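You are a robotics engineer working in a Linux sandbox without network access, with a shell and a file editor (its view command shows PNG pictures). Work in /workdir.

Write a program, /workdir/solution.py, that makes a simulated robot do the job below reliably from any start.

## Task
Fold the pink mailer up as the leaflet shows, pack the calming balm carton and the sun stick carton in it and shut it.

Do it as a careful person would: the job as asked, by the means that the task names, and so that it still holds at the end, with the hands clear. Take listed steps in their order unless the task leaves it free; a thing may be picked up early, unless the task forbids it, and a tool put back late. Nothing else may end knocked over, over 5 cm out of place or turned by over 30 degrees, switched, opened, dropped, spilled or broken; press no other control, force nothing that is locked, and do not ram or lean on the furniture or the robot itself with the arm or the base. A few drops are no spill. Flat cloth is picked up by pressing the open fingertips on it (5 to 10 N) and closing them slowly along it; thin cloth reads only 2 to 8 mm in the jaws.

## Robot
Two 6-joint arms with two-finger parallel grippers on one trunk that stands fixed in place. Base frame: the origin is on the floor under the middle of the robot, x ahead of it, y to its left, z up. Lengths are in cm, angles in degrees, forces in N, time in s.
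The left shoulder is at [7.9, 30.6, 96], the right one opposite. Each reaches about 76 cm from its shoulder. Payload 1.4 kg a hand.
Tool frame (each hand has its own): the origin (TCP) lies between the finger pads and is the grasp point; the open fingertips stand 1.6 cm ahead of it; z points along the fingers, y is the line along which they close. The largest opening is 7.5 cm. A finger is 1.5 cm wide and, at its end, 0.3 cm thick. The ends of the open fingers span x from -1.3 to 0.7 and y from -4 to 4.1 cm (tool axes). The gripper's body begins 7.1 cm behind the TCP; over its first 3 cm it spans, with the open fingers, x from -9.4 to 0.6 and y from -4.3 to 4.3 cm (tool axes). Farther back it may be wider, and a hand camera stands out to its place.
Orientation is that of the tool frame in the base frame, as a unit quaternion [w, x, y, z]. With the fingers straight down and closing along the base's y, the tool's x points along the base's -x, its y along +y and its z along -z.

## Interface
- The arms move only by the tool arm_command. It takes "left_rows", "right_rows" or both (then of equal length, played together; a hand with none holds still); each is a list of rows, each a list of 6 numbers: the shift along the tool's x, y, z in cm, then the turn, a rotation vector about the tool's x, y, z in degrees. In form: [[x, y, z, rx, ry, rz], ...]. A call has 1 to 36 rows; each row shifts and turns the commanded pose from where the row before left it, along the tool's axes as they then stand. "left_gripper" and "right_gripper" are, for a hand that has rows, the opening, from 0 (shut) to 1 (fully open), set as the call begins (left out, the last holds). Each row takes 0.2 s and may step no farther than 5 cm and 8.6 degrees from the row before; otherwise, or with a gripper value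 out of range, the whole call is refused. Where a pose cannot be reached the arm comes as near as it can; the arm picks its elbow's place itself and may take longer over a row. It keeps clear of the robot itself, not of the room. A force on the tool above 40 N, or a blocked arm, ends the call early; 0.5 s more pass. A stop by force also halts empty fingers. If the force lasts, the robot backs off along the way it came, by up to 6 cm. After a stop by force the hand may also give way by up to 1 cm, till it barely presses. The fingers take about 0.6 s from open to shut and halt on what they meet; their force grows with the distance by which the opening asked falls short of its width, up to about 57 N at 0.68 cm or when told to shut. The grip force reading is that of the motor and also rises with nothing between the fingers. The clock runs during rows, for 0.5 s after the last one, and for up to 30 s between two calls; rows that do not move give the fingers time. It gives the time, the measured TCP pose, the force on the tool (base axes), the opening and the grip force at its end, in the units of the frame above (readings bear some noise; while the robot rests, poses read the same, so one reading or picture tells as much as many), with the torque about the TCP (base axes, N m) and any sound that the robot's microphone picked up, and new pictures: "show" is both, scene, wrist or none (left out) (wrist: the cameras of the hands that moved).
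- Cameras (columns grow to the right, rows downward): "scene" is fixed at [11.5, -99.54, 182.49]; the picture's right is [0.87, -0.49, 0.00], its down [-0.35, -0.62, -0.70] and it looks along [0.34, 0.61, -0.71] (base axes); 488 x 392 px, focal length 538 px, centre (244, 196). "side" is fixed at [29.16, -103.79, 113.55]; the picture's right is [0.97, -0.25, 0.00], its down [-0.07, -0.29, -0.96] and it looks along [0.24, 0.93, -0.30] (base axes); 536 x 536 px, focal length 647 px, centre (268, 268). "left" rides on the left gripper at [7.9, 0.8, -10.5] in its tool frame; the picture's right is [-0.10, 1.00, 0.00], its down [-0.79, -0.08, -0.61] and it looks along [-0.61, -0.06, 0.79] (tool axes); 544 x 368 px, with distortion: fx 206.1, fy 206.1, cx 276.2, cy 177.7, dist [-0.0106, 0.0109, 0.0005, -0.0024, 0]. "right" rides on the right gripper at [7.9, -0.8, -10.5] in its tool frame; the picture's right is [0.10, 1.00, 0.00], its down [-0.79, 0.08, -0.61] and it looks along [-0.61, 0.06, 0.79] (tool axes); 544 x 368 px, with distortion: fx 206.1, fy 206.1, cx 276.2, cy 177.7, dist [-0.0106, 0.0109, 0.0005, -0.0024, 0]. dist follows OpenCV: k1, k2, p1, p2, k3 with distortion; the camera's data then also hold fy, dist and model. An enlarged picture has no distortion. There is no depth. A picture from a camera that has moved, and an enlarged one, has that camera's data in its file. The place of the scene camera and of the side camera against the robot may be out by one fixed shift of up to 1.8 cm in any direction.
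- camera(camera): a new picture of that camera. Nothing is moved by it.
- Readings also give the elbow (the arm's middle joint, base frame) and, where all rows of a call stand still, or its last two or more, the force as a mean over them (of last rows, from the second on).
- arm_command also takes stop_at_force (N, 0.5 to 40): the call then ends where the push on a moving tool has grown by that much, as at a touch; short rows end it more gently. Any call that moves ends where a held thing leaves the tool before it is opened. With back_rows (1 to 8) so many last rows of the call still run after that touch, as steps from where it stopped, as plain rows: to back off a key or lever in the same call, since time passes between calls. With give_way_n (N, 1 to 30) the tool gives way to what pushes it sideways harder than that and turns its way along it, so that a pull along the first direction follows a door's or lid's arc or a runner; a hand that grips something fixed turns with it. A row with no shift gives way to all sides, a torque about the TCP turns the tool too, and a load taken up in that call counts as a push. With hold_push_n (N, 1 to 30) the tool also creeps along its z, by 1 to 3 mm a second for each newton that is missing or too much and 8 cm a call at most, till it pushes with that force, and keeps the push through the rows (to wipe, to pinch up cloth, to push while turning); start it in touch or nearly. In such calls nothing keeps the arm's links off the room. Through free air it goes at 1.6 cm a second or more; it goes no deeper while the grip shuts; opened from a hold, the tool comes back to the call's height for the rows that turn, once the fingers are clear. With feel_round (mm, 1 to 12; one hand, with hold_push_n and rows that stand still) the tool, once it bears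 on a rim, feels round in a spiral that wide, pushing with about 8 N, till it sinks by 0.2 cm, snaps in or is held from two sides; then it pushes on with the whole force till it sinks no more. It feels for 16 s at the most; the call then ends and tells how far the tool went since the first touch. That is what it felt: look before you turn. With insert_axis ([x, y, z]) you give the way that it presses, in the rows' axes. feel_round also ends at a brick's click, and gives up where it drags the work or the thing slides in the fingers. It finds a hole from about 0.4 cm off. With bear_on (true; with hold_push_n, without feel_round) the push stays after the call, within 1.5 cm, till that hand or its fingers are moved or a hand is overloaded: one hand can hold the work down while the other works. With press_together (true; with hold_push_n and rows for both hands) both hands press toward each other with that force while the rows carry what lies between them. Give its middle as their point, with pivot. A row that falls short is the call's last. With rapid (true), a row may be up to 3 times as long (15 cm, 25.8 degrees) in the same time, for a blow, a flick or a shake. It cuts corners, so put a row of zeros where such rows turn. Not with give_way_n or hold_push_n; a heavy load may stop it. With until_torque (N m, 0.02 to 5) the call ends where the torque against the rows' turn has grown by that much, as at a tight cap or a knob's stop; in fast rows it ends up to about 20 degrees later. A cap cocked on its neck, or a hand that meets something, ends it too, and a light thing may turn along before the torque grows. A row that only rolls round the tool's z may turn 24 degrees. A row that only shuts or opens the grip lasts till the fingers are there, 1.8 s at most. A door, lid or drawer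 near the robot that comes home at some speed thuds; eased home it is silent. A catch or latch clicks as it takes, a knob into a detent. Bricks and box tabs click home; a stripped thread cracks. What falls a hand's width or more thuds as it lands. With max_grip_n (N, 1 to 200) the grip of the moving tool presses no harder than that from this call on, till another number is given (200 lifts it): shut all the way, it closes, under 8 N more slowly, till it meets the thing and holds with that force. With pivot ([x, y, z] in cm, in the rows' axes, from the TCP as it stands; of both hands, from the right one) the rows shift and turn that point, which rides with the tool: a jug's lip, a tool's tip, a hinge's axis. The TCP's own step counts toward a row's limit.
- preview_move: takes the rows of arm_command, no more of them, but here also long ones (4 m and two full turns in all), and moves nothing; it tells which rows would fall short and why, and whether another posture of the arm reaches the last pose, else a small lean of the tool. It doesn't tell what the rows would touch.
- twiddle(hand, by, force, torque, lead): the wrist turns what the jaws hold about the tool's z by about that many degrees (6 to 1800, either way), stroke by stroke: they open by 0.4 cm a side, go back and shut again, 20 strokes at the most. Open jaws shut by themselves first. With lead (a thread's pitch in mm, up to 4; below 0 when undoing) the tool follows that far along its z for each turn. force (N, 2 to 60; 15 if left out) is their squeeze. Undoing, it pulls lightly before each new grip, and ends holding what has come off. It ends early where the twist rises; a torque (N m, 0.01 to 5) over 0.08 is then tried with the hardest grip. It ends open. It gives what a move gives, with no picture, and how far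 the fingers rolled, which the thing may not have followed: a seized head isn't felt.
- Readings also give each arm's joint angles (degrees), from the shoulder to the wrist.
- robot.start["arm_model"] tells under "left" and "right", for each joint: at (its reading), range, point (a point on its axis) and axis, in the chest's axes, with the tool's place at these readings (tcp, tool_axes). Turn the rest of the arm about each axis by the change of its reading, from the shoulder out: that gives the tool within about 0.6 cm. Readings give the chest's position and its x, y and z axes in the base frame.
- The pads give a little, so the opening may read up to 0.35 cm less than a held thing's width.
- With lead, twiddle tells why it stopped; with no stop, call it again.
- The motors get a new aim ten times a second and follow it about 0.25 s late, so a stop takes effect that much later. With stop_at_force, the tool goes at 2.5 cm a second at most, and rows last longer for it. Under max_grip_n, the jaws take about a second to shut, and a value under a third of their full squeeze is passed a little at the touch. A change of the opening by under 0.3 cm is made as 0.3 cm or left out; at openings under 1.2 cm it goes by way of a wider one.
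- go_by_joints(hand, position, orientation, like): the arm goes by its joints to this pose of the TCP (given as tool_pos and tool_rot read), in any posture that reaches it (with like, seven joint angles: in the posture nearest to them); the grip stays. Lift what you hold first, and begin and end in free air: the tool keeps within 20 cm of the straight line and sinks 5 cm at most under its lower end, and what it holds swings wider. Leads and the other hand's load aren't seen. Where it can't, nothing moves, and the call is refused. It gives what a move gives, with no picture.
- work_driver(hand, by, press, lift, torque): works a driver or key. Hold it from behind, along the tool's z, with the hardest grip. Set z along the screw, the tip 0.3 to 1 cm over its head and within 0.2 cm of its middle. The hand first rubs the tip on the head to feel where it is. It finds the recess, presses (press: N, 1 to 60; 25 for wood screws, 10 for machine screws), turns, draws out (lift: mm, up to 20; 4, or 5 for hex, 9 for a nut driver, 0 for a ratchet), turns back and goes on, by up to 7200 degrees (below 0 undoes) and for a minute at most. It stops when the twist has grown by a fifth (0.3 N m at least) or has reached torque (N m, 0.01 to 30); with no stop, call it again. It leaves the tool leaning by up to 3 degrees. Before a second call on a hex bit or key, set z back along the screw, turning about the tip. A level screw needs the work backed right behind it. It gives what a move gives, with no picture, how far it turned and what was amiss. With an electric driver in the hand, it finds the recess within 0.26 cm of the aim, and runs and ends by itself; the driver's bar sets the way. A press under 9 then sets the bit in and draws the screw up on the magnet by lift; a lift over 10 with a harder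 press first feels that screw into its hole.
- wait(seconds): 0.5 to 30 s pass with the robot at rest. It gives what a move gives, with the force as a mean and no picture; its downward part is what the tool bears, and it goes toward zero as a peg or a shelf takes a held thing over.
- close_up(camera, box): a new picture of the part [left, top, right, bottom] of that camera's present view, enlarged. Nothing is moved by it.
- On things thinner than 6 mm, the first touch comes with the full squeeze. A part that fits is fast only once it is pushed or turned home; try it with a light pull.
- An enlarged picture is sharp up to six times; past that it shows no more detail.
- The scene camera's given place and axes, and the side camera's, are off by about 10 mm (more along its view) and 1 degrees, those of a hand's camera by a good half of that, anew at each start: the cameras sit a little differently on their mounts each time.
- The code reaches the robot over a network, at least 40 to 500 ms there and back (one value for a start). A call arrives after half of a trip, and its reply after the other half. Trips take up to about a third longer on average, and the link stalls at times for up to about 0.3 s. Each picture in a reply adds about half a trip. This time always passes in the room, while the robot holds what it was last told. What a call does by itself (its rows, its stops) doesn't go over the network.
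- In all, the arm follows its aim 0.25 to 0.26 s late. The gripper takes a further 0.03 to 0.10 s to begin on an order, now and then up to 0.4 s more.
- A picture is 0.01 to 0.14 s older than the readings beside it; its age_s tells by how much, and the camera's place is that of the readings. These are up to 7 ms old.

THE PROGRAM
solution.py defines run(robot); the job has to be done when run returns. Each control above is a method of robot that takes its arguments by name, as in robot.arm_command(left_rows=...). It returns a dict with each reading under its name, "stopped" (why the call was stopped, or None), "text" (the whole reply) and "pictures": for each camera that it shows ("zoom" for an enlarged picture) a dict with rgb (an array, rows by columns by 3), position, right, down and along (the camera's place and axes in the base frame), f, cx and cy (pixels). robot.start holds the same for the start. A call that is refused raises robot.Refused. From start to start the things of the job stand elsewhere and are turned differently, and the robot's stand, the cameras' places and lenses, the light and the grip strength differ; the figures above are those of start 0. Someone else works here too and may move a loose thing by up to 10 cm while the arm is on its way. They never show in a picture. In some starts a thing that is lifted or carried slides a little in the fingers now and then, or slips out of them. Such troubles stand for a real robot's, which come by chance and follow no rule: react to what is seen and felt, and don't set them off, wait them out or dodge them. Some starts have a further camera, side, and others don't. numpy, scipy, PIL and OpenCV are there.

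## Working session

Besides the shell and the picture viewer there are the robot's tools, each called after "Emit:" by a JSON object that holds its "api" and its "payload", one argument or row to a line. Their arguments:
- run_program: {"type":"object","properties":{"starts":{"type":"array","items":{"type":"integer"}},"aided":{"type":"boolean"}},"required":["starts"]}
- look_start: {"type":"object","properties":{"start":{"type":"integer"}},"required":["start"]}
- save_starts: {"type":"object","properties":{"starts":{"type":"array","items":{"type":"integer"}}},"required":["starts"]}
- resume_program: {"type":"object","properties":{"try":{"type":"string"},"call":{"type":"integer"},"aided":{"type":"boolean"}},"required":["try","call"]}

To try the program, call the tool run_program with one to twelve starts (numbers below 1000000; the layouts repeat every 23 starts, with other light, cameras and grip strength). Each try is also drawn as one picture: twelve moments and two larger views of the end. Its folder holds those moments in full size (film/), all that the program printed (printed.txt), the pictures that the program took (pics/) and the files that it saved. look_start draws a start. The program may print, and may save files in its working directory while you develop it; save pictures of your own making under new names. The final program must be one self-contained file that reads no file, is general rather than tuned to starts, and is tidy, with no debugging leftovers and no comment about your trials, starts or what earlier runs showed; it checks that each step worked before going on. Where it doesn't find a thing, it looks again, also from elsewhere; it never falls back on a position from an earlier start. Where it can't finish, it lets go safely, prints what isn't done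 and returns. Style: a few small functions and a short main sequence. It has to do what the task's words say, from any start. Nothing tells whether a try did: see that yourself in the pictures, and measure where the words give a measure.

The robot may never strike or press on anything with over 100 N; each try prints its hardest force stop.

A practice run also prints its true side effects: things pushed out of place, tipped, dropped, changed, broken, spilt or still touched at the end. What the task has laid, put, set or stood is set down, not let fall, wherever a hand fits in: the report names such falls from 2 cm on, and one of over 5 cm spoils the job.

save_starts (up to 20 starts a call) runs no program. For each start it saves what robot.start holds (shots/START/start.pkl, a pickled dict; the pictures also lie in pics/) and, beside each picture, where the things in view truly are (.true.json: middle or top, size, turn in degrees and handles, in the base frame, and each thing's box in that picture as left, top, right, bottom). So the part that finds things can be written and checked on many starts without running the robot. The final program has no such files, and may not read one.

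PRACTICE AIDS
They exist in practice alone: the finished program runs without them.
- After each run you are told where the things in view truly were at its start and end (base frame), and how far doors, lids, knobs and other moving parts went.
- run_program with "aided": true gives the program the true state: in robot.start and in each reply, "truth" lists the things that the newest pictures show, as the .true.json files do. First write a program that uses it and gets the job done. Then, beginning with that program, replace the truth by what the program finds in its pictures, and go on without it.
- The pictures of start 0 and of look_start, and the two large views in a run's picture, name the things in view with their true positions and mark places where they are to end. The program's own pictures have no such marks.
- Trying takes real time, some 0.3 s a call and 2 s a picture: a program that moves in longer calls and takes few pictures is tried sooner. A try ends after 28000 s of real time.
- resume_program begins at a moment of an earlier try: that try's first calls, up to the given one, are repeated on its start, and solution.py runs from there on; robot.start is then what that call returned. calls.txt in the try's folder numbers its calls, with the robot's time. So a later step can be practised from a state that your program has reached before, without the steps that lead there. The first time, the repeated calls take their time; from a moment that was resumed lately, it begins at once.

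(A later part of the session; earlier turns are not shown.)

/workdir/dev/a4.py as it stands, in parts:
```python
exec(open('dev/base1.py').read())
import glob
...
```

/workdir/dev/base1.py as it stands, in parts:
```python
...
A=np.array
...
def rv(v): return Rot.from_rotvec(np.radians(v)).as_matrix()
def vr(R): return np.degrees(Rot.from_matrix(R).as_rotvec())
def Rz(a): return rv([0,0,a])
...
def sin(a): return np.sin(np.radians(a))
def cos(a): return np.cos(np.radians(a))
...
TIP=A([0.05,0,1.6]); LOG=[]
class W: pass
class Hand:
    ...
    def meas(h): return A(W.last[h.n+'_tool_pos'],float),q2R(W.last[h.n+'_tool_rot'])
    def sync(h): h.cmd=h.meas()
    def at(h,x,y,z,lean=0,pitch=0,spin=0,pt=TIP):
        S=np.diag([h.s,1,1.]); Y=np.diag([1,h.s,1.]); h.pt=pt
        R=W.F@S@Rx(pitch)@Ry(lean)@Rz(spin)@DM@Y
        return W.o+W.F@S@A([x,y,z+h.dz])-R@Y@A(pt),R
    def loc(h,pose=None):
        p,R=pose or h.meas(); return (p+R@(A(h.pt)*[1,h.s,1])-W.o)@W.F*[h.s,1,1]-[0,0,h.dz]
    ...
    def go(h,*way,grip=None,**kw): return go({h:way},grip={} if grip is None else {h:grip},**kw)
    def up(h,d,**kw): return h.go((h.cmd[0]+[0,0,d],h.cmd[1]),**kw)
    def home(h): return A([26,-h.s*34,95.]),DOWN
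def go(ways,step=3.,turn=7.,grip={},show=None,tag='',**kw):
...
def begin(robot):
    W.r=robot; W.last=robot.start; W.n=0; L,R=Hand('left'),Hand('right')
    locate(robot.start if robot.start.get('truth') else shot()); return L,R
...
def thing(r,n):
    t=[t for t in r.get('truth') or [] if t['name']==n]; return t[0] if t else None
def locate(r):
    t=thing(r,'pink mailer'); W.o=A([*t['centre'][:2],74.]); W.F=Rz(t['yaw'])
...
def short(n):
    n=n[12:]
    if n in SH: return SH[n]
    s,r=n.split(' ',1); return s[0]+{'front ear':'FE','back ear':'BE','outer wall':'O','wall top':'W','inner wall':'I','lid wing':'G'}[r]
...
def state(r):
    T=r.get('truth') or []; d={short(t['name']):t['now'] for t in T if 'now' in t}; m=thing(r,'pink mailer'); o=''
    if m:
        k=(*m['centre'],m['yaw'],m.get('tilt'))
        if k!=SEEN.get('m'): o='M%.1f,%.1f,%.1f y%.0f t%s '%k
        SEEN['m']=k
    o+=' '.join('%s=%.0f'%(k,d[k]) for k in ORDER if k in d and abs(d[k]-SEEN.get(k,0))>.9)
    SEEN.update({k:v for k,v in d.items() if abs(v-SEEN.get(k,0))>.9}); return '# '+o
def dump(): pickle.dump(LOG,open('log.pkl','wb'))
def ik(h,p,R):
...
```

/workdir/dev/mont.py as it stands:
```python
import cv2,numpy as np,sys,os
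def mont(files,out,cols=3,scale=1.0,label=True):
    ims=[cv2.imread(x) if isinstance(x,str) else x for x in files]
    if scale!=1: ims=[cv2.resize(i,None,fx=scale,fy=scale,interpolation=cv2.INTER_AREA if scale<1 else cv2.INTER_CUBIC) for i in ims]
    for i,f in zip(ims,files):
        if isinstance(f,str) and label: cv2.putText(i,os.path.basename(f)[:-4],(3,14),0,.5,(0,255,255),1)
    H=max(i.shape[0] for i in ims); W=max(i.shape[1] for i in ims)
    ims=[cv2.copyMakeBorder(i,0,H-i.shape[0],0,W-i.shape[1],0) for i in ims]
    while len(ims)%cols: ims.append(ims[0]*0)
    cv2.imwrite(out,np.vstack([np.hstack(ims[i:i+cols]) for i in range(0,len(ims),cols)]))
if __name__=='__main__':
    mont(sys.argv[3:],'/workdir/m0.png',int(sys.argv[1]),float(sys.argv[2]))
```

```bash
cd /workdir
python3 - <<'E'
s=open('dev/base1.py').read()
s=s.replace("def at(h,x,y,z,lean=0,pitch=0,spin=0,pt=TIP):","def at(h,x,y,z,lean=0,pitch=0,spin=0,pt=TIP,F=None):")
s=s.replace("        return W.o+W.F@S@A([x,y,z+h.dz])-R@Y@A(pt),R\n","""        c=W.o+W.F@S@A([x,y,z+h.dz]); p=c-R@Y@A(pt)
        if F is None: return p,R
        f=W.F@S@A(F,float); w=np.zeros(3); v=np.zeros(3)
        for (o,a),k in zip(axes(h,ik(h,p,R)),(75,75,75,10,10,10)):
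            dq=a@np.cross(c-o,f)/100/k; w+=dq*a; v+=dq*np.cross(a,c-o)
        R=rv(np.degrees(w))@R
        return c+v-R@Y@A(pt),R
""")
s+='''def axes(h,q):
    az,q2,q3,q4,q5=q[:5]; Z=Rz(az); o=A([6,-30*h.s,96.]); ey=Z[:,1]; d=lambda a:Z@A([sin(a),0,cos(a)])
    p2=o+2*Z[:,0]; p3=p2+26.4*d(q2); p4=p3+25.22*d(q2+q3-13.76); ph=q2+q3+q4; p5=p4+7.4*d(ph)
    return [(o,A([0,0,1.])),(p2,ey),(p3,ey),(p4,ey),(p5,np.cross(d(ph),ey)),(p5,cos(q5)*d(ph)+sin(q5)*ey)]
def now(r): return {short(t['name']):t['now'] for t in r['truth'] if 'now' in t}
'''
open('dev/base1.py','w').write(s)
E
cat > dev/e7.py <<'E'
def pin(h,x,y,lean=40,pitch=5,z=.2,f=12):
    h.go(h.at(x,y,z+4,lean,pitch),grip=0)
    h.go(h.at(x,y,z,lean,pitch),h.at(x,y,z,lean,pitch,F=(0,0,-f)),step=1,tag='pin',show='wrist'); locate(W.last)
def test(h,edge,y,lean,pitch,down,push,name,grip=7.5):
    T=(.55 if pitch>3 else -.45 if pitch<-3 else .05,-3.9 if grip else 0,1.6); g=lambda x,z,F=None:h.at(x,y,z,lean,pitch,0,T,F); x0=edge+1.2
    h.go(g(x0,1.5),g(x0,.8),g(x0,0,(0,0,-3)),step=1.5,grip=grip); z0=h.loc()[2]
    h.go(g(x0,z0,(0,0,-down)),g(edge,z0,(-1,0,-down)),g(edge,z0,(-push,0,-down)),step=.4); m=h.loc()
    r=h.go(g(edge-.1,z0+1.3,(-push,0,1)),step=.4,show='wrist'); locate(r)
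    print(name,(lean,pitch,down,push),'z0 %.2f'%z0,m[[0,2]],h.loc()[[0,2]],now(r).get(name))
    h.go(g(x0+.5,2.5),step=2)
def drag(L,R,o,yaw):
    g=lambda h,z,F=None:h.at(13,0,z,15,0,0,TIP,F)
    go({h:[g(h,4)] for h in(L,R)},grip={L:0,R:0})
    go({h:[g(h,.5),g(h,.2,(0,0,-6))] for h in(L,R)},step=1,tag='press',show='wrist')
    o0=W.o; y0=vr(W.F)[2]; ways={L:[],R:[]}
    for t in np.linspace(0,1,16)[1:]:
        W.o=o0+(A(o)-o0)*t; W.F=Rz(y0+(yaw-y0)*t)
        for h in ways: ways[h].append(g(h,.2,(0,0,-6)))
    go(ways,tag='drag',show='wrist')
    locate(go({h:[g(h,8)] for h in(L,R)},tag='up',show='wrist'))
def run(robot):
    L,R=begin(robot)
    go({L:[L.home()],R:[R.home()]})
    drag(L,R,[37,-4,74],-90)
    pin(L,-1,0)
    R.go(R.at(23,0,5))
    for lean in (0,5,10,16):
        for down,push in ((0,3),(0,7),(2,4),(2,7)):
            test(R,21.85,0,lean,0,down,push,'rO')
    for pitch in (-10,8,16):
        for lean in (3,10): test(R,21.85,0,lean,pitch,1,6,'rO')
    for lean in (-10,-4,2): test(R,21.85,0,lean,0,1,6,'rO',0)
    L.up(8); pin(L,2,15,40,15); R.go(R.at(15,18.6,5,0,15))
    for pitch in (12,25):
        for lean in (3,10): test(R,13.05,18.6,lean,pitch,1,6,'rG')
    dump()
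E
cat dev/base1.py dev/e7.py > solution.py
```

```text
(no output)
```

Emit:
{"api": "run_program", "payload": {
  "starts": [21],
  "aided": true
}}

```text
start 21: the program ran to its end; ended at 275 s after 128 calls; force stops 0; side effects: care box lid is still touched; picture: runs/019_start21/film.png
truly, at the start (base frame, cm): pink mailer middle [33.1, 8.2, 74.1], turned -102.0 degrees; calming balm carton middle [50.4, 34.7, 74.9], turned -177.0 degrees; pink mailer inside top [33.5, 8.1, 74.3], turned -102.0 degrees; sun stick carton middle [37.8, -24.7, 74.9], turned 82.0 degrees; pink mailer right wall top middle [29.8, -7.0, 74.1], turned to 0.0 degrees (shut 90.0, open 0.0); pink mailer right outer wall middle [30.6, -3.6, 74.1], turned to -0.0 degrees (shut 90.0, open 0.0); pink mailer right inner wall middle [29.1, -10.3, 74.1], turned to 0.0 degrees (shut 90.0, open 0.0); pink mailer right front ear middle [22.3, -0.7, 74.1], turned to -0.0 degrees (shut 90.0, open 0.0); pink mailer right back ear middle [39.2, -4.4, 74.1], turned to 0.0 degrees (shut 90.0, open 0.0); pink mailer front wall middle [24.6, 10.0, 74.1], turned to 0.0 degrees (shut 90.0, open 0.0); pink mailer back wall middle [41.7, 6.3, 74.1], turned to -0.0 degrees (shut 90.0, open 0.0); pink mailer right lid wing middle [48.1, -5.4, 74.1], turned to 0.0 degrees (shut 90.0, open 0.0); pink mailer lid middle [50.2, 4.4, 74.1], turned to -0.0 degrees (shut 90.0, open 0.0); pink mailer left front ear middle [27.0, 20.8, 74.1], turned to -0.0 degrees (shut 90.0, open 0.0); pink mailer left outer wall middle [35.7, 19.9, 74.1], turned to -0.0 degrees (shut 90.0, open 0.0); pink mailer left back ear middle [43.9, 17.1, 74.1], turned to 0.0 degrees (shut 90.0, open 0.0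)
truly, at the end (base frame, cm): pink mailer middle [34.9, 0.7, 74.2], turned -95.0 degrees; calming balm carton middle [50.4, 34.7, 74.9], turned -177.0 degrees; pink mailer inside top [35.3, 0.6, 74.3], turned -95.0 degrees; sun stick carton middle [37.9, -25.0, 74.9], turned 70.0 degrees; pink mailer lid middle [52.3, -0.7, 74.1], turned to 0.0 degrees (shut 90.0, open 0.0); pink mailer right lid wing middle [51.5, -10.7, 74.2], turned to 0.2 degrees (shut 90.0, open 0.0); pink mailer back wall middle [43.6, -0.1, 74.1], turned to -0.0 degrees (shut 90.0, open 0.0); pink mailer left lid wing middle [53.1, 9.2, 74.2], turned to 0.1 degrees (shut 90.0, open 0.0); pink mailer right back ear middle [42.6, -11.0, 74.2], turned to 0.0 degrees (shut 90.0, open 0.0); pink mailer left back ear middle [44.4, 10.9, 74.2], turned to 0.0 degrees (shut 90.0, open 0.0); pink mailer tuck flap middle [60.5, -1.4, 74.1], turned to 0.0 degrees (shut 90.0, open 0.0); pink mailer left outer wall middle [35.8, 12.6, 74.2], turned to 0.0 degrees (shut 90.0, open 0.0); pink mailer right outer wall middle [33.9, -11.3, 74.2], turned to 0.0 degrees (shut 90.0, open 0.0); pink mailer right wall top middle [33.6, -14.8, 74.2], turned to -0.0 degrees (shut 90.0, open 0.0); pink mailer right inner wall middle [33.3, -18.2, 74.2], turned to -0.0 degrees (shut 90.0, open 0.0); pink mailer left wall top middle [36.1, 16.1, 74.2], turned to 0.1 degrees (shut 90.0, open 0.0)
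truly, parts that move: pink mailer right wall top turns from 90 (shut) to 0 (open) degrees: 0 at the start, -0.1 to 0.1 on the way, -0 at the end; pink mailer right outer wall turns from 90 (shut) to 0 (open) degrees: -0 at the start, -0 to 0.2 on the way, 0 at the end; pink mailer right inner wall turns from 90 (shut) to 0 (open) degrees: 0 at the start, 0 to 0.1 on the way, -0 at the end; pink mailer right front ear turns from 90 (shut) to 0 (open) degrees: -0 at the start, -0 to -0 on the way, 0 at the end; pink mailer right back ear turns from 90 (shut) to 0 (open) degrees: 0 at the start, 0 to 0 on the way, 0 at the end; pink mailer front wall turns from 90 (shut) to 0 (open) degrees: 0 at the start, 0 to 0 on the way, 0 at the end; pink mailer back wall turns from 90 (shut) to 0 (open) degrees: -0 at the start, -0 to -0 on the way, -0 at the end; pink mailer right lid wing turns from 90 (shut) to 0 (open) degrees: 0 at the start, 0 to 6.9 on the way, 0.2 at the end
3 press l c [13.5 -0.3 -0.9] m [13.2  0.1  0.3] F [-0.  0.  6.] w0.00 # M33.1,8.2,74.1 y-102 t0 
3 press r c [14.5 -0.5 -1.2] m [13.2  0.1  0.4] F [-0. -0.  8.] w0.00 # 
4 drag l c [14.  -0.6 -1.3] m [15.9 -0.7  0.3] F [ 5. -2. 12.] w0.00 # M35.1,0.4,74.1 y-94 t0 
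4 drag r c [13.7 -0.5 -1. ] m [12.1 -0.6  0.2] F [-2. -1.  4.] w0.00 # 
5 up l c [13. -0.  8.] m [13.2 -0.2  7.3] F [ 0.  1. -1.] w0.00 # M35.1,0.3,74.2 y-94 t0 
5 up r c [13. -0.  8.] m [12.7 -0.4  7.9] F [-0.  2. -2.] w0.00 # 
7 pin l c [ 2.3 -2.2 -4.7] m [-0.9  0.2  0.6] F [ 5. -1. 20.] w0.00 # M35.2,0.1,74.1 y-94 t0 
rO (0, 0, 0, 3) z0 1.39 [20.4  1.3] [20.3  2.4] 0.0
rO (0, 0, 0, 7) z0 1.58 [18.2  1.3] [18.1  2.5] 0.0
rO (0, 0, 2, 4) z0 1.59 [20.2  1.4] [20.   2.5] 0.0
rO (0, 0, 2, 7) z0 1.61 [18.2  1.2] [18.3  2.4] 0.0
rO (5, 0, 0, 3) z0 1.61 [20.6  1.7] [20.5  2.6] 0.0
rO (5, 0, 0, 7) z0 1.64 [18.3  1.6] [18.4  2.7] 0.1
rO (5, 0, 2, 4) z0 1.59 [20.1  1.4] [19.9  2.6] 0.0
rO (5, 0, 2, 7) z0 1.63 [18.4  1.4] [18.3  2.7] 0.0
rO (10, 0, 0, 3) z0 1.58 [20.7  1.6] [20.5  2.7] 0.1
rO (10, 0, 0, 7) z0 1.63 [18.7  1.8] [18.5  2.8] 0.0
rO (10, 0, 2, 4) z0 1.61 [20.3  1.4] [20.2  2.6] 0.1
rO (10, 0, 2, 7) z0 1.65 [18.7  1.5] [18.4  2.8] 0.2
rO (16, 0, 0, 3) z0 1.59 [20.8  1.5] [20.6  2.8] 0.0
rO (16, 0, 0, 7) z0 1.63 [18.8  1.9] [18.6  3. ] 0.0
rO (16, 0, 2, 4) z0 1.61 [20.5  1.5] [20.1  2.8] 0.0
rO (16, 0, 2, 7) z0 1.62 [19.1  1.6] [18.6  3.2] 0.0
rO (3, -10, 1, 6) z0 1.28 [19.1  0.8] [19.1  2. ] 0.0
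rO (10, -10, 1, 6) z0 1.16 [19.2  0.9] [19.1  2.3] 0.0
rO (3, 8, 1, 6) z0 1.19 [18.9  1. ] [18.8  2.2] 0.0
rO (10, 8, 1, 6) z0 1.56 [19.1  1.6] [18.8  2.8] 0.1
rO (3, 16, 1, 6) z0 1.43 [18.7  1.4] [18.5  2.8] 0.1
rO (10, 16, 1, 6) z0 1.41 [19.2  1.6] [18.6  3. ] 0.2
rO (-10, 0, 1, 6) z0 1.32 [19.   0.9] [18.9  2.1] 0.2
rO (-4, 0, 1, 6) z0 1.15 [19.2  1. ] [19.   2.2] 0.2
rO (2, 0, 1, 6) z0 1.22 [19.4  1.1] [19.2  2.4] 0.2
111 pin l c [ 5.  11.5 -6.7] m [ 1.9 15.   0.6] F [ 3. -3. 17.] w0.00 # M34.8,0.7,74.2 y-95 t0 
rG (3, 12, 1, 6) z0 0.05 [12.5  0.1] [12.5  0.7] 5.1
rG (10, 12, 1, 6) z0 0.03 [12.5  0.1] [12.5  0.9] 6.9
rG (3, 25, 1, 6) z0 0.11 [12.5  0.2] [12.5  0.7] 4.5
rG (10, 25, 1, 6) z0 0.16 [12.5  0.3] [12.5  0.9] 5.5
```

```bash
cd /workdir
python3 dev/mont.py 2 1 $(ls runs/019_start21/pics/*.png | sed -n '5,8p')
```

```text
(no output)
```

View /workdir/m0.png

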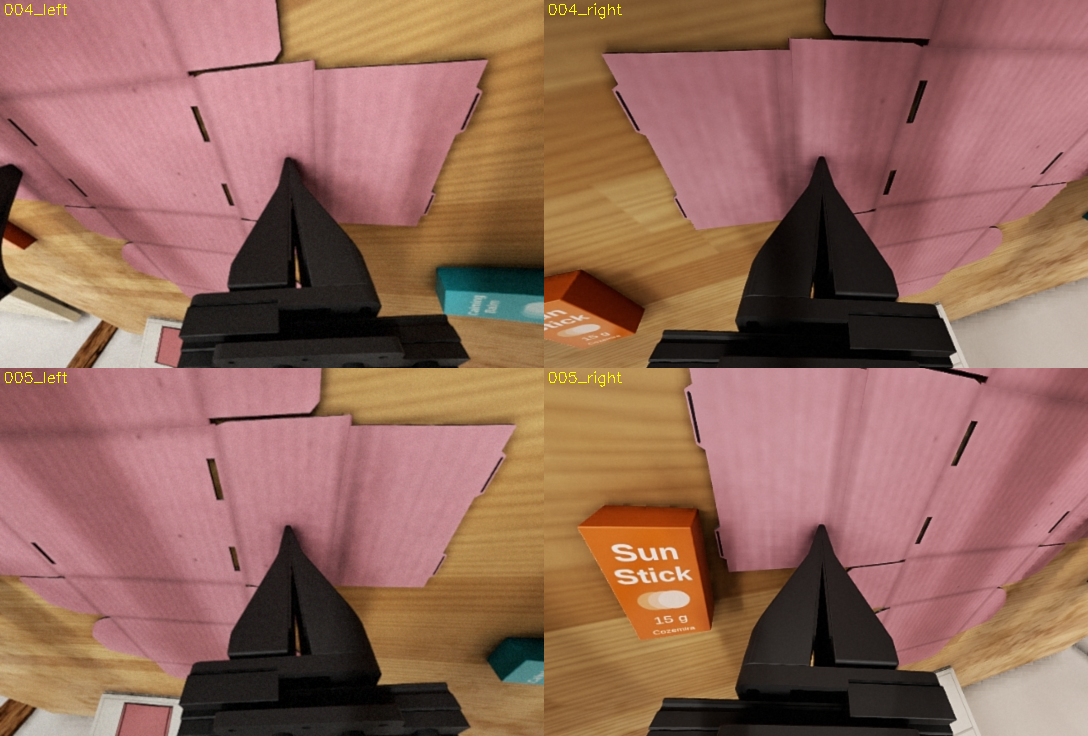

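```bash
cd /workdir; cat > dev/e8.py <<'E'
def run(robot):
    L,R=begin(robot); h=L
    go({L:[L.home()],R:[R.home()]})
    k=1
    for lean,pitch,grip,f,step in ((0,0,0,6,1),(0,0,0,14,1),(0,0,0,6,3),(0,0,0,6,.3),(0,15,0,8,1),(0,-12,0,8,1),(15,0,0,8,1),(40,0,0,8,1),(40,0,0,8,1),(0,0,7.5,8,1),(0,0,2,8,1),(0,0,0,3,1)):
        pt=(.55 if pitch>3 else -.45 if pitch<-3 else .05,0,1.6)
        g=lambda x,z,F=None:h.at(x,5,z,lean,pitch,0,pt,F)
        h.go(g(0,3),grip=grip); h.go(g(0,.5),g(0,.2,(0,0,-f)),step=1.5)
        out=[]
        for x in (2,7):
            r=h.go(g(k*x,.2,(k*f*.5,0,-f)),step=step,show='wrist'); p,Q=h.meas()
            m=thing(r,'pink mailer'); out.append(((p+Q@A(pt))[1],m['centre'][1]+5*cos(m['yaw']),m['yaw']))
        d=np.diff(out,axis=0)[0]
        print((lean,pitch,grip,f,step),'finger %.1f blank %.1f yaw %.0f'%tuple(d),r['left_ft_force'])
        locate(h.go(g(k*7,4),show='wrist')); k=-k
E
cat dev/base1.py dev/e8.py > solution.py
```

```text
(no output)
```

Emit:
{"api": "run_program", "payload": {
  "starts": [21,15],
  "aided": true
}}

```text
start 21: the program ran to its end; ended at 101 s after 61 calls; force stops 0; side effects: none; picture: runs/020_start21/film.png
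truly, at the start (base frame, cm): pink mailer middle [33.1, 8.2, 74.1], turned -102.0 degrees; calming balm carton middle [50.4, 34.7, 74.9], turned -177.0 degrees; pink mailer inside top [33.5, 8.1, 74.3], turned -102.0 degrees; sun stick carton middle [37.8, -24.7, 74.9], turned 82.0 degrees; pink mailer right wall top middle [29.8, -7.0, 74.1], turned to 0.0 degrees (shut 90.0, open 0.0); pink mailer right outer wall middle [30.6, -3.6, 74.1], turned to -0.0 degrees (shut 90.0, open 0.0); pink mailer right inner wall middle [29.1, -10.3, 74.1], turned to 0.0 degrees (shut 90.0, open 0.0); pink mailer right front ear middle [22.3, -0.7, 74.1], turned to -0.0 degrees (shut 90.0, open 0.0); pink mailer right back ear middle [39.2, -4.4, 74.1], turned to 0.0 degrees (shut 90.0, open 0.0); pink mailer front wall middle [24.6, 10.0, 74.1], turned to 0.0 degrees (shut 90.0, open 0.0); pink mailer back wall middle [41.7, 6.3, 74.1], turned to -0.0 degrees (shut 90.0, open 0.0); pink mailer right lid wing middle [48.1, -5.4, 74.1], turned to 0.0 degrees (shut 90.0, open 0.0); pink mailer lid middle [50.2, 4.4, 74.1], turned to -0.0 degrees (shut 90.0, open 0.0); pink mailer left front ear middle [27.0, 20.8, 74.1], turned to -0.0 degrees (shut 90.0, open 0.0); pink mailer left outer wall middle [35.7, 19.9, 74.1], turned to -0.0 degrees (shut 90.0, open 0.0); pink mailer left back ear middle [43.9, 17.1, 74.1], turned to 0.0 degrees (shut 90.0, open 0.0)
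truly, at the end (base frame, cm): pink mailer middle [33.2, 5.1, 74.1], turned -102.0 degrees; calming balm carton middle [50.4, 34.7, 74.9], turned -177.0 degrees; pink mailer inside top [33.6, 5.0, 74.3], turned -102.0 degrees; sun stick carton middle [37.8, -24.7, 74.9], turned 82.0 degrees; pink mailer back wall middle [41.9, 3.3, 74.2], turned to 0.0 degrees (shut 90.0, open 0.0); pink mailer right back ear middle [39.5, -7.4, 74.2], turned to 0.1 degrees (shut 90.0, open 0.0); pink mailer right outer wall middle [30.8, -6.7, 74.2], turned to 0.0 degrees (shut 90.0, open 0.0); pink mailer lid middle [50.3, 1.6, 74.2], turned to -0.0 degrees (shut 90.0, open 0.0); pink mailer right wall top middle [30.1, -10.1, 74.2], turned to -0.0 degrees (shut 90.0, open 0.0); pink mailer front wall middle [24.6, 6.9, 74.2], turned to 0.0 degrees (shut 90.0, open 0.0); pink mailer left back ear middle [43.9, 14.1, 74.2], turned to 0.1 degrees (shut 90.0, open 0.0); pink mailer right lid wing middle [48.3, -8.2, 74.2], turned to 0.0 degrees (shut 90.0, open 0.0); pink mailer left outer wall middle [35.6, 16.9, 74.2], turned to 0.0 degrees (shut 90.0, open 0.0); pink mailer right front ear middle [22.5, -3.9, 74.2], turned to 0.0 degrees (shut 90.0, open 0.0); pink mailer right inner wall middle [29.4, -13.4, 74.2], turned to 0.0 degrees (shut 90.0, open 0.0); pink mailer left lid wing middle [52.4, 11.4, 74.2], turned to 0.0 degrees (shut 90.0, open 0.0)
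truly, parts that move: pink mailer right wall top turns from 90 (shut) to 0 (open) degrees: 0 at the start, 0 to 0 on the way, -0 at the end; pink mailer right outer wall turns from 90 (shut) to 0 (open) degrees: -0 at the start, -0 to 0.1 on the way, 0 at the end; pink mailer right inner wall turns from 90 (shut) to 0 (open) degrees: 0 at the start, 0 to 0 on the way, 0 at the end; pink mailer right front ear turns from 90 (shut) to 0 (open) degrees: -0 at the start, -0 to -0 on the way, 0 at the end; pink mailer right back ear turns from 90 (shut) to 0 (open) degrees: 0 at the start, 0 to 0.1 on the way, 0.1 at the end; pink mailer front wall turns from 90 (shut) to 0 (open) degrees: 0 at the start, 0 to 0 on the way, 0 at the end; pink mailer back wall turns from 90 (shut) to 0 (open) degrees: -0 at the start, -0 to -0 on the way, 0 at the end; pink mailer right lid wing turns from 90 (shut) to 0 (open) degrees: 0 at the start, 0 to 0 on the way, 0 at the end
(0, 0, 0, 6, 1) finger 4.6 blank 3.2 yaw -1 [-0.9, -5.1, 9.6]
(0, 0, 0, 14, 1) finger -4.5 blank -3.6 yaw 0 [1.8, 6.0, 16.8]
(0, 0, 0, 6, 3) finger 4.6 blank 2.8 yaw 0 [0.9, -3.8, 7.3]
(0, 0, 0, 6, 0.3) finger -4.9 blank -3.6 yaw 0 [-0.3, 2.8, 5.9]
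(0, 15, 0, 8, 1) finger 4.5 blank 3.0 yaw 0 [-0.6, -4.3, 10.1]
(0, -12, 0, 8, 1) finger -5.4 blank -3.5 yaw 0 [-0.3, 1.5, 10.8]
(15, 0, 0, 8, 1) finger 4.3 blank 3.1 yaw 0 [0.8, -2.5, 16.2]
(40, 0, 0, 8, 1) finger -4.7 blank -4.6 yaw 1 [0.5, 4.0, 10.1]
(40, 0, 0, 8, 1) finger 4.9 blank 3.7 yaw 0 [-0.9, -5.2, 11.4]
(0, 0, 7.5, 8, 1) finger -5.1 blank -4.0 yaw 0 [-2.1, 5.1, 9.0]
(0, 0, 2, 8, 1) finger 4.7 blank 3.4 yaw 0 [0.3, -5.0, 9.5]
(0, 0, 0, 3, 1) finger -4.5 blank -2.4 yaw 0 [-3.0, 3.5, 2.6]

start 15: the program ran to its end; ended at 88 s after 61 calls; force stops 0; side effects: none; picture: runs/020_start15/film.png
truly, at the start (base frame, cm): pink mailer middle [35.7, 7.8, 74.1], turned -95.0 degrees; calming balm carton middle [44.4, 42.8, 74.9], turned -148.0 degrees; pink mailer inside top [36.1, 7.8, 74.3], turned -95.0 degrees; sun stick carton middle [66.2, -12.6, 74.9], turned 64.0 degrees; pink mailer left front ear middle [28.0, 19.5, 74.1], turned to -0.0 degrees (shut 90.0, open 0.0); pink mailer left inner wall middle [37.3, 26.7, 74.1], turned to 0.0 degrees (shut 90.0, open 0.0); pink mailer left wall top middle [37.0, 23.3, 74.1], turned to 0.0 degrees (shut 90.0, open 0.0); pink mailer left outer wall middle [36.7, 19.8, 74.1], turned to -0.0 degrees (shut 90.0, open 0.0); pink mailer front wall middle [27.0, 8.5, 74.1], turned to 0.0 degrees (shut 90.0, open 0.0); pink mailer left back ear middle [45.2, 18.1, 74.1], turned to 0.0 degrees (shut 90.0, open 0.0); pink mailer back wall middle [44.5, 7.1, 74.1], turned to -0.0 degrees (shut 90.0, open 0.0); pink mailer right inner wall middle [34.1, -11.0, 74.1], turned to 0.0 degrees (shut 90.0, open 0.0); pink mailer left lid wing middle [53.9, 16.4, 74.1], turned to 0.0 degrees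 (shut 90.0, open 0.0); pink mailer right front ear middle [26.2, -2.4, 74.1], turned to -0.0 degrees (shut 90.0, open 0.0); pink mailer right wall top middle [34.4, -7.6, 74.1], turned to 0.0 degrees (shut 90.0, open 0.0); pink mailer right outer wall middle [34.7, -4.1, 74.1], turned to -0.0 degrees (shut 90.0, open 0.0)
truly, at the end (base frame, cm): pink mailer middle [36.8, 6.3, 74.1], turned -95.0 degrees; calming balm carton middle [44.4, 42.8, 74.9], turned -148.0 degrees; pink mailer inside top [37.2, 6.2, 74.3], turned -95.0 degrees; sun stick carton middle [66.2, -12.6, 74.9], turned 64.0 degrees; pink mailer back wall middle [45.6, 5.5, 74.2], turned to 0.0 degrees (shut 90.0, open 0.0); pink mailer right back ear middle [44.5, -5.4, 74.2], turned to 0.0 degrees (shut 90.0, open 0.0); pink mailer right outer wall middle [35.8, -5.7, 74.2], turned to 0.0 degrees (shut 90.0, open 0.0); pink mailer lid middle [54.2, 4.8, 74.2], turned to -0.0 degrees (shut 90.0, open 0.0); pink mailer right wall top middle [35.5, -9.2, 74.2], turned to 0.0 degrees (shut 90.0, open 0.0); pink mailer left back ear middle [46.4, 16.5, 74.2], turned to 0.1 degrees (shut 90.0, open 0.0); pink mailer front wall middle [28.1, 7.0, 74.2], turned to 0.0 degrees (shut 90.0, open 0.0); pink mailer right lid wing middle [53.4, -5.2, 74.2], turned to 0.0 degrees (shut 90.0, open 0.0); pink mailer left outer wall middle [37.9, 18.2, 74.2], turned to 0.0 degrees (shut 90.0, open 0.0); pink mailer right front ear middle [27.3, -3.9, 74.2], turned to 0.0 degrees (shut 90.0, open 0.0); pink mailer right inner wall middle [35.2, -12.6, 74.2], turned to 0.0 degrees (shut 90.0, open 0.0); pink mailer left lid wing middle [55.1, 14.8, 74.2], turned to 0.0 degrees (shut 90.0, open 0.0)
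truly, parts that move: pink mailer left front ear turns from 90 (shut) to 0 (open) degrees: -0 at the start, -0 to -0 on the way, 0 at the end; pink mailer left inner wall turns from 90 (shut) to 0 (open) degrees: 0 at the start, 0 to 0 on the way, 0 at the end; pink mailer left wall top turns from 90 (shut) to 0 (open) degrees: 0 at the start, 0 to 0 on the way, -0 at the end; pink mailer left outer wall turns from 90 (shut) to 0 (open) degrees: -0 at the start, -0 to 0.1 on the way, 0 at the end; pink mailer front wall turns from 90 (shut) to 0 (open) degrees: 0 at the start, 0 to 0 on the way, 0 at the end; pink mailer left back ear turns from 90 (shut) to 0 (open) degrees: 0 at the start, 0 to 0.1 on the way, 0.1 at the end; pink mailer back wall turns from 90 (shut) to 0 (open) degrees: -0 at the start, -0 to -0 on the way, 0 at the end; pink mailer right inner wall turns from 90 (shut) to 0 (open) degrees: 0 at the start, 0 to 0 on the way, 0 at the end
(0, 0, 0, 6, 1) finger 5.2 blank 3.9 yaw 0 [0.3, -1.7, 6.9]
(0, 0, 0, 14, 1) finger -5.0 blank -3.9 yaw 0 [-0.3, 7.7, 15.1]
(0, 0, 0, 6, 3) finger 4.8 blank 3.2 yaw -1 [2.6, -4.7, 6.9]
(0, 0, 0, 6, 0.3) finger -4.8 blank -3.6 yaw 1 [-0.6, 3.1, 5.9]
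(0, 15, 0, 8, 1) finger 4.4 blank 3.3 yaw -1 [-0.2, -3.9, 9.8]
(0, -12, 0, 8, 1) finger -5.2 blank -3.8 yaw 1 [-0.5, 3.8, 9.8]
(15, 0, 0, 8, 1) finger 4.4 blank 3.4 yaw -1 [1.8, -4.4, 12.1]
(40, 0, 0, 8, 1) finger -4.9 blank -4.9 yaw 1 [-1.1, 4.2, 10.0]
(40, 0, 0, 8, 1) finger 4.8 blank 4.0 yaw 0 [-1.4, -4.2, 7.9]
(0, 0, 7.5, 8, 1) finger -4.8 blank -2.9 yaw -1 [-2.9, 7.0, 10.0]
(0, 0, 2, 8, 1) finger 4.6 blank 3.4 yaw 0 [-1.8, -4.5, 10.6]
(0, 0, 0, 3, 1) finger -4.7 blank -2.6 yaw 0 [-1.0, 2.0, 2.9]
```

```bash
cd /workdir
cat > dev/ops.py <<'E'
def pin(h,x,y,lean=40,pitch=5,z=.4,f=9,tag='pin'):
    h.go(h.at(x,y,z+5,lean,pitch),grip=0)
    h.go(h.at(x,y,z,lean,pitch),h.at(x,y,z,lean,pitch,F=(0,0,-f)),step=1,tag=tag,show='wrist'); locate(W.last)
def unpin(h,d=9):
    p,R=h.meas(); h.go((p+[0,0,.5],R),(p+[0,0,d],R),step=2)
def turn(L,R,o,yaw,k=1.3):
    c0=W.o+W.F@[0,1,0]; y0=vr(W.F)[2]; c1=A(o)+Rz(yaw)@[0,1,0]; d=(yaw-y0)*k
    def g(h,t,z,F=None):
        W.o=c0+(c1-c0)*t*k-Rz(d*(t-.5))@[0,11*h.s,0]; W.F=Rz(-90); return h.at(0,0,z,22,0,0,TIP,F)
    go({h:[g(h,0,5)] for h in(L,R)},grip={L:0,R:0})
    go({h:[g(h,0,.6),g(h,0,.4,(0,0,-7))] for h in(L,R)},step=1)
    go({h:[g(h,t,.4,(0,0,-7)) for t in np.linspace(0,1,12)[1:]] for h in(L,R)})
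    locate(go({h:[(h.meas()[0]+[0,0,z],h.meas()[1]) for z in(.5,8)] for h in(L,R)},show='wrist')); print(state(W.last))
def scoop(h,hinge,L,y,pitch=0):
    T=(.55 if pitch>3 else -.45 if pitch<-3 else .05,-3.85,1.6); edge=hinge+L; x0=edge+1.2
    g=lambda x,z,lean=8,F=None:h.at(x,y,z,lean,pitch,0,T,F)
    h.go(g(x0,4),grip=7.5); h.go(g(x0,.8),g(x0,0,8,(0,0,-3)),step=1.2); z0=h.loc()[2]
    h.go(g(x0,z0,8,(0,0,-1)),g(edge,z0,8,(-1,0,-1)),g(edge,z0,8,(-6,0,-1)),step=.4)
    h.go(g(edge-.1,z0+1.1,8,(-6,0,1)),step=.4,show='wrist',tag='lift')
    h.go(g(edge-.3,z0+1.4,45,(-4,0,0)),step=1,turn=4,show='wrist',tag='roll')
    return lambda r,a,lean=45,F=None:g(hinge+r*cos(a),z0+.15+r*sin(a),lean,F)
def wing(h,o):
    pin(o,3,16,45,20)
    g=scoop(h,7.72,5.33,18.6,22)
    h.go(*[g(3.7,a) for a in range(25,91,13)],step=.7,show='wrist',tag='up')
    h.go(*[g(3.7,a) for a in range(105,170,15)],g(3.7,170,45,(0,0,-4)),step=.8,show='wrist',tag='over')
    h.go(g(3.7,140),g(4.5,100),g(5,60),g(9,60),show='wrist',tag='rest'); unpin(o)
def wall(h,o,e,to):
    pitch=5 if e>0 else -8
    pin(o,1,e*2,45,5)
    g=scoop(h,8.48,5.22,e*8.8,pitch)
    h.go(*[g(3.7,a) for a in (25,38,50)],step=.7,show='wrist',tag='up')
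    h.go(g(8,30),g(11,35),show='wrist',tag='rest')
    k=lambda x,r,a,F=None:h.at(x,e*(5.65+r*cos(a)),.2+r*sin(a),55,0,0,TIP,F)
    h.go(k(16,4.5,10),grip=0); h.go(k(15,4.5,2),k(9.3,4.5,2),step=.8,show='wrist',tag='under')
    h.go(k(8,4.5,10),k(6,4.5,20),step=.5,show='wrist',tag='wedge')
    h.go(*[k(6,4.5,a) for a in range(30,91,12)],step=.8,show='both',tag='up')
    if e>0:
        h.go(k(6,4.5,50),k(6,4.5,35),step=1.5,show='wrist',tag='rest'); unpin(o); pin(o,16.5,0,30,5)
    h.go(*[k(6,4.2,a) for a in np.linspace(70,to,8)],step=.8,show='both',tag='over')
    h.go(*[k(6,4.5,a) for a in np.linspace(to,60,5)],k(17,6,60),show='both',tag='rest'); unpin(o)
E
cat > dev/e9.py <<'E'
def run(robot):
    L,R=begin(robot)
    go({L:[L.home()],R:[R.home()]})
    turn(L,R,[37,4,74],-90); turn(L,R,[37,4,74],-90)
    wing(R,L); wing(L,R); wall(R,L,1,160); wall(R,L,-1,165)
    go({L:[L.home()],R:[R.home()]},show='both',tag='end')
    dump()
E
cat dev/base1.py dev/ops.py dev/e9.py > solution.py
```

```text
(no output)
```

Emit:
{"api": "run_program", "payload": {
  "starts": [21],
  "aided": true
}}

```text
start 21: the program ran to its end; ended at 161 s after 68 calls; force stops 0; side effects: none; picture: runs/021_start21/film.png
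truly, at the start (base frame, cm): pink mailer middle [33.1, 8.2, 74.1], turned -102.0 degrees; calming balm carton middle [50.4, 34.7, 74.9], turned -177.0 degrees; pink mailer inside top [33.5, 8.1, 74.3], turned -102.0 degrees; sun stick carton middle [37.8, -24.7, 74.9], turned 82.0 degrees; pink mailer right wall top middle [29.8, -7.0, 74.1], turned to 0.0 degrees (shut 90.0, open 0.0); pink mailer right outer wall middle [30.6, -3.6, 74.1], turned to -0.0 degrees (shut 90.0, open 0.0); pink mailer right inner wall middle [29.1, -10.3, 74.1], turned to 0.0 degrees (shut 90.0, open 0.0); pink mailer right front ear middle [22.3, -0.7, 74.1], turned to -0.0 degrees (shut 90.0, open 0.0); pink mailer right back ear middle [39.2, -4.4, 74.1], turned to 0.0 degrees (shut 90.0, open 0.0); pink mailer front wall middle [24.6, 10.0, 74.1], turned to 0.0 degrees (shut 90.0, open 0.0); pink mailer back wall middle [41.7, 6.3, 74.1], turned to -0.0 degrees (shut 90.0, open 0.0); pink mailer right lid wing middle [48.1, -5.4, 74.1], turned to 0.0 degrees (shut 90.0, open 0.0); pink mailer lid middle [50.2, 4.4, 74.1], turned to -0.0 degrees (shut 90.0, open 0.0); pink mailer left front ear middle [27.0, 20.8, 74.1], turned to -0.0 degrees (shut 90.0, open 0.0); pink mailer left outer wall middle [35.7, 19.9, 74.1], turned to -0.0 degrees (shut 90.0, open 0.0); pink mailer left back ear middle [43.9, 17.1, 74.1], turned to 0.0 degrees (shut 90.0, open 0.0)
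truly, at the end (base frame, cm): pink mailer middle [35.7, 4.8, 74.1], turned -94.0 degrees; calming balm carton middle [50.4, 34.7, 74.9], turned -177.0 degrees; pink mailer inside top [36.1, 4.8, 74.3], turned -94.0 degrees; sun stick carton middle [37.8, -24.7, 74.9], turned 82.0 degrees; pink mailer left inner wall middle [36.9, 23.7, 74.2], turned to 0.1 degrees (shut 90.0, open 0.0); pink mailer left wall top middle [36.7, 20.3, 74.2], turned to -0.1 degrees (shut 90.0, open 0.0); pink mailer left front ear middle [27.8, 16.4, 74.2], turned to 0.0 degrees (shut 90.0, open 0.0); pink mailer left outer wall middle [36.5, 16.8, 74.2], turned to 0.0 degrees (shut 90.0, open 0.0); pink mailer right inner wall middle [34.5, -14.0, 74.2], turned to -0.0 degrees (shut 90.0, open 0.0); pink mailer right wall top middle [34.7, -10.6, 74.2], turned to 0.1 degrees (shut 90.0, open 0.0); pink mailer left back ear middle [45.1, 15.3, 74.2], turned to 0.0 degrees (shut 90.0, open 0.0); pink mailer right front ear middle [26.4, -5.6, 74.2], turned to 0.9 degrees (shut 90.0, open 0.0); pink mailer right outer wall middle [35.0, -7.1, 74.1], turned to -0.0 degrees (shut 90.0, open 0.0); pink mailer front wall middle [27.0, 5.4, 74.2], turned to 0.0 degrees (shut 90.0, open 0.0); pink mailer right back ear middle [43.7, -6.7, 74.2], turned to 0.0 degrees (shut 90.0, open 0.0); pink mailer left lid wing middle [53.8, 13.7, 74.2], turned to 0.0 degrees (shut 90.0, open 0.0)
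truly, parts that move: pink mailer right wall top turns from 90 (shut) to 0 (open) degrees: 0 at the start, 0 to 0.1 on the way, 0.1 at the end; pink mailer right outer wall turns from 90 (shut) to 0 (open) degrees: -0 at the start, -0 to -0 on the way, -0 at the end; pink mailer right inner wall turns from 90 (shut) to 0 (open) degrees: 0 at the start, 0 to 0 on the way, -0 at the end; pink mailer right front ear turns from 90 (shut) to 0 (open) degrees: -0 at the start, -0 to 0.9 on the way, 0.9 at the end; pink mailer right back ear turns from 90 (shut) to 0 (open) degrees: 0 at the start, 0 to 6 on the way, 0 at the end; pink mailer front wall turns from 90 (shut) to 0 (open) degrees: 0 at the start, 0 to 0 on the way, 0 at the end; pink mailer back wall turns from 90 (shut) to 0 (open) degrees: -0 at the start, -0 to -0 on the way, -0 at the end; pink mailer right lid wing turns from 90 (shut) to 0 (open) degrees: 0 at the start, 0 to 3.5 on the way, 0.2 at the end
7.45 # 
30 rest l c [12.2 18.6  7.8] m [12.2 18.5  7.4] F [-1.  1. -1.] w7.50 # 
33 pin l c [ 2.9  0.7 -3.1] m [1.  2.1 0.6] F [ 2. -3. 12.] w0.00 # M35.7,4.8,74.1 y-94 t0 
37 lift r c [9.3 9.8 2. ] m [12.9  8.9  0.8] F [ 4.  2. -1.] w7.50 # M35.7,4.9,74.1 y-94 t0 rBE=6
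38 roll r c [11.7  8.8  2.3] m [12.3  8.6  1.8] F [ 1. -2.  0.] w7.50 # rBE=-0
39 up r c [10.9  8.8  3. ] m [10.9  8.6  2.5] F [-0. -1. -0.] w7.50 # 
40 rest r c [17.5  8.8  6.5] m [17.5  8.7  6.1] F [ 0.  1. -1.] w7.50 # 
42 under r c [ 9.3 10.1  0.4] m [ 9.4 10.   0.8] F [ 0. -1. -0.] w0.00 # 
43 wedge r c [6.  9.9 1.7] m [6.3 9.4 1.3] F [ 1.  0. -0.] w0.00 # 
44 up r c [6.  5.6 4.7] m [6.1 5.5 4.5] F [1. 0. 0.] w0.00 # 
45 rest r c [6.  9.3 2.8] m [5.9 9.4 3. ] F [ 1. -2.  1.] w0.00 # 
48 pin l c [17.8 -0.8 -1.6] m [16.6 -0.1  0.4] F [-1.  1. 10.] w0.00 # M35.7,4.9,74.2 y-94 t0 
49 over r c [6.  1.7 1.6] m [5.9 1.8 1.9] F [0. 0. 0.] w0.00 # 
50 rest r c [17.   8.6  5.4] m [17.2  8.6  4.9] F [-1.  1. -1.] w0.00 # 
53 pin l c [ 2.9 -3.2 -2.7] m [ 1.1 -1.9  0.6] F [ 3. -0. 13.] w0.00 # M35.7,4.8,74.1 y-94 t0 
57 lift r c [ 9.4 -7.4  1.7] m [10.4 -7.7  1.3] F [-2.  2. -2.] w7.50 # 
58 roll r c [12.  -8.2  2.3] m [12.  -8.   2.4] F [-0. -0. -0.] w7.50 # 
59 up r c [10.9 -8.8  3. ] m [10.9 -9.   2.7] F [-0. -1. -1.] w7.50 # 
60 rest r c [17.5 -8.8  6.5] m [17.5 -9.1  6.2] F [-1.  1. -2.] w7.50 # 
  !! 61   ["right(row 2: the arm would meet the robot's body; short by 1.5 cm and 2.0 degrees)"]
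  !! 62 under  ["right(row 1: the arm would meet the robot's body; short by 0.7 cm and 1.0 degrees)"]
62 under r c [15.2 -9.5  5.3] m [15.2 -9.5  5.3] F [ 0.  0. -0.] w0.00 # 
  !! 63 wedge  ["right(row 1: the arm would meet the robot's body; short by 0.5 cm and 0.0 degrees)"]
63 wedge r c [15.2 -9.5  5.3] m [15.2 -9.5  5.3] F [-0.  0.  1.] w0.00 # 
  !! 64 up  ["right(row 1: the arm would meet the robot's body; short by 0.8 cm and 0.0 degrees)"]
64 up r c [15.2 -9.5  5.3] m [15.2 -9.5  5.3] F [-0.  1.  0.] w0.00 # 
  !! 65 over  ["right(row 1: the arm would meet the robot's body; short by 0.8 cm and 1.0 degrees)"]
65 over r c [15.2 -9.5  5.3] m [15.2 -9.5  5.3] F [-1.  0. -0.] w0.00 # 
  !! 66 rest  ["right(row 10: the arm would meet the robot's body; short by 2.7 cm and 0.0 degrees)"]
66 rest r c [ 6.3 -8.1  3.8] m [ 6.3 -8.1  3.8] F [ 0.  1. -1.] w0.00 # 
68 end l c [ 28.4 -11.8  19.4] m [ 28.2 -11.8  19.1] F [-0.  0.  1.] w0.00 # 
68 end r c [39.4 -7.  19.4] m [39.2 -7.2 19.3] F [-1.  1. -1.] w0.00 #
```

```bash
cd /workdir; head -19 runs/021_start21/printed.txt | cut -c1-150; ls runs/021_start21/pics | grep png | tr '\n' ' '
```

```text
# M35.5,5.0,74.2 y-95 t0 
# M35.6,4.8,74.2 y-94 t0 
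11 pin l c [ 4.8 13.5 -4.6] m [ 3.2 16.4  0.7] F [ 3. -3. 11.] w0.00 # 
15 lift r c [ 8.1 19.5  2.6] m [12.4 18.4  0.8] F [ 2.  3. -1.] w7.50 # rG=4
16 roll r c [10.6 18.3  2.6] m [11.3 18.2  1.9] F [ 0.  2. -0.] w7.50 # rG=0
17 up r c [ 7.7 18.6  4. ] m [ 7.7 18.6  4. ] F [ 0.  1. -0.] w7.50 # 
18 over r c [ 5.4 17.1 -1.7] m [ 4.6 18.2  0.6] F [ 2. -1.  4.] w7.47 # 
19 rest r c [12.2 18.6  8.1] m [12.3 18.4  7.6] F [-0. -0. -1.] w7.50 # 
22 pin r c [ 5.8 13.1 -5.6] m [ 3.  16.   0.5] F [ 2. -2. 12.] w0.00 # 
26 lift l c [ 8.5 19.3  1.8] m [ 9.4 19.1  1.1] F [ 0. -0. -1.] w7.50 # M35.7,4.8,74.2 y-94 t0 
27 roll l c [10.4 18.   1.9] m [10.5 18.   2. ] F [-0. -3.  0.] w7.50 # 
28 up l c [ 7.7 18.6  3.7] m [ 8.  18.3  3.1] F [-0.  0. -1.] w7.50 # 
29 over l c [ 4.9 17.2 -1.6] m [ 4.4 18.5  0.6] F [ 1. -3.  5.] w7.45 # 
30 rest l c [12.2 18.6  7.8] m [12.2 18.5  7.4] F [-1.  1. -1.] w7.50 # 
33 pin l c [ 2.9  0.7 -3.1] m [1.  2.1 0.6] F [ 2. -3. 12.] w0.00 # M35.7,4.8,74.1 y-94 t0 
37 lift r c [9.3 9.8 2. ] m [12.9  8.9  0.8] F [ 4.  2. -1.] w7.50 # M35.7,4.9,74.1 y-94 t0 rBE=6
38 roll r c [11.7  8.8  2.3] m [12.3  8.6  1.8] F [ 1. -2.  0.] w7.50 # rBE=-0
39 up r c [10.9  8.8  3. ] m [10.9  8.6  2.5] F [-0. -1. -0.] w7.50 # 
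40 rest r c [17.5  8.8  6.5] m [17.5  8.7  6.1] F [ 0.  1. -1.] w7.50 # 
000_left.png 000_right.png 000_scene.png 000_side.png 007_left.png 007_right.png 012_left.png 012_right.png 015_left.png 020_right.png 022_right.png 023_right.png 025_right.png 026_right.png 030_right.png 036_left.png 037_left.png 038_left.png 040_left.png 041_left.png 045_left.png 051_right.png 052_right.png 053_right.png 055_right.png 057_right.png 059_right.png 060_right.png 060_scene.png 061_right.png 065_left.png 066_right.png 066_scene.png 067_right.png 067_scene.png 070_left.png 076_right.png 077_right.png 078_right.png 079_right.png 082_right.png 083_right.png 084_right.png 084_scene.png 085_right.png 085_scene.png 086_right.png 086_scene.png 088_left.png 088_right.png 088_scene.png 
```

```bash
cd /workdir; cd runs/021_start21/pics; python3 ../../../dev/mont.py 3 1 020_right.png 022_right.png 036_left.png 051_right.png 052_right.png 076_right.png
```

```text
(no output)
```

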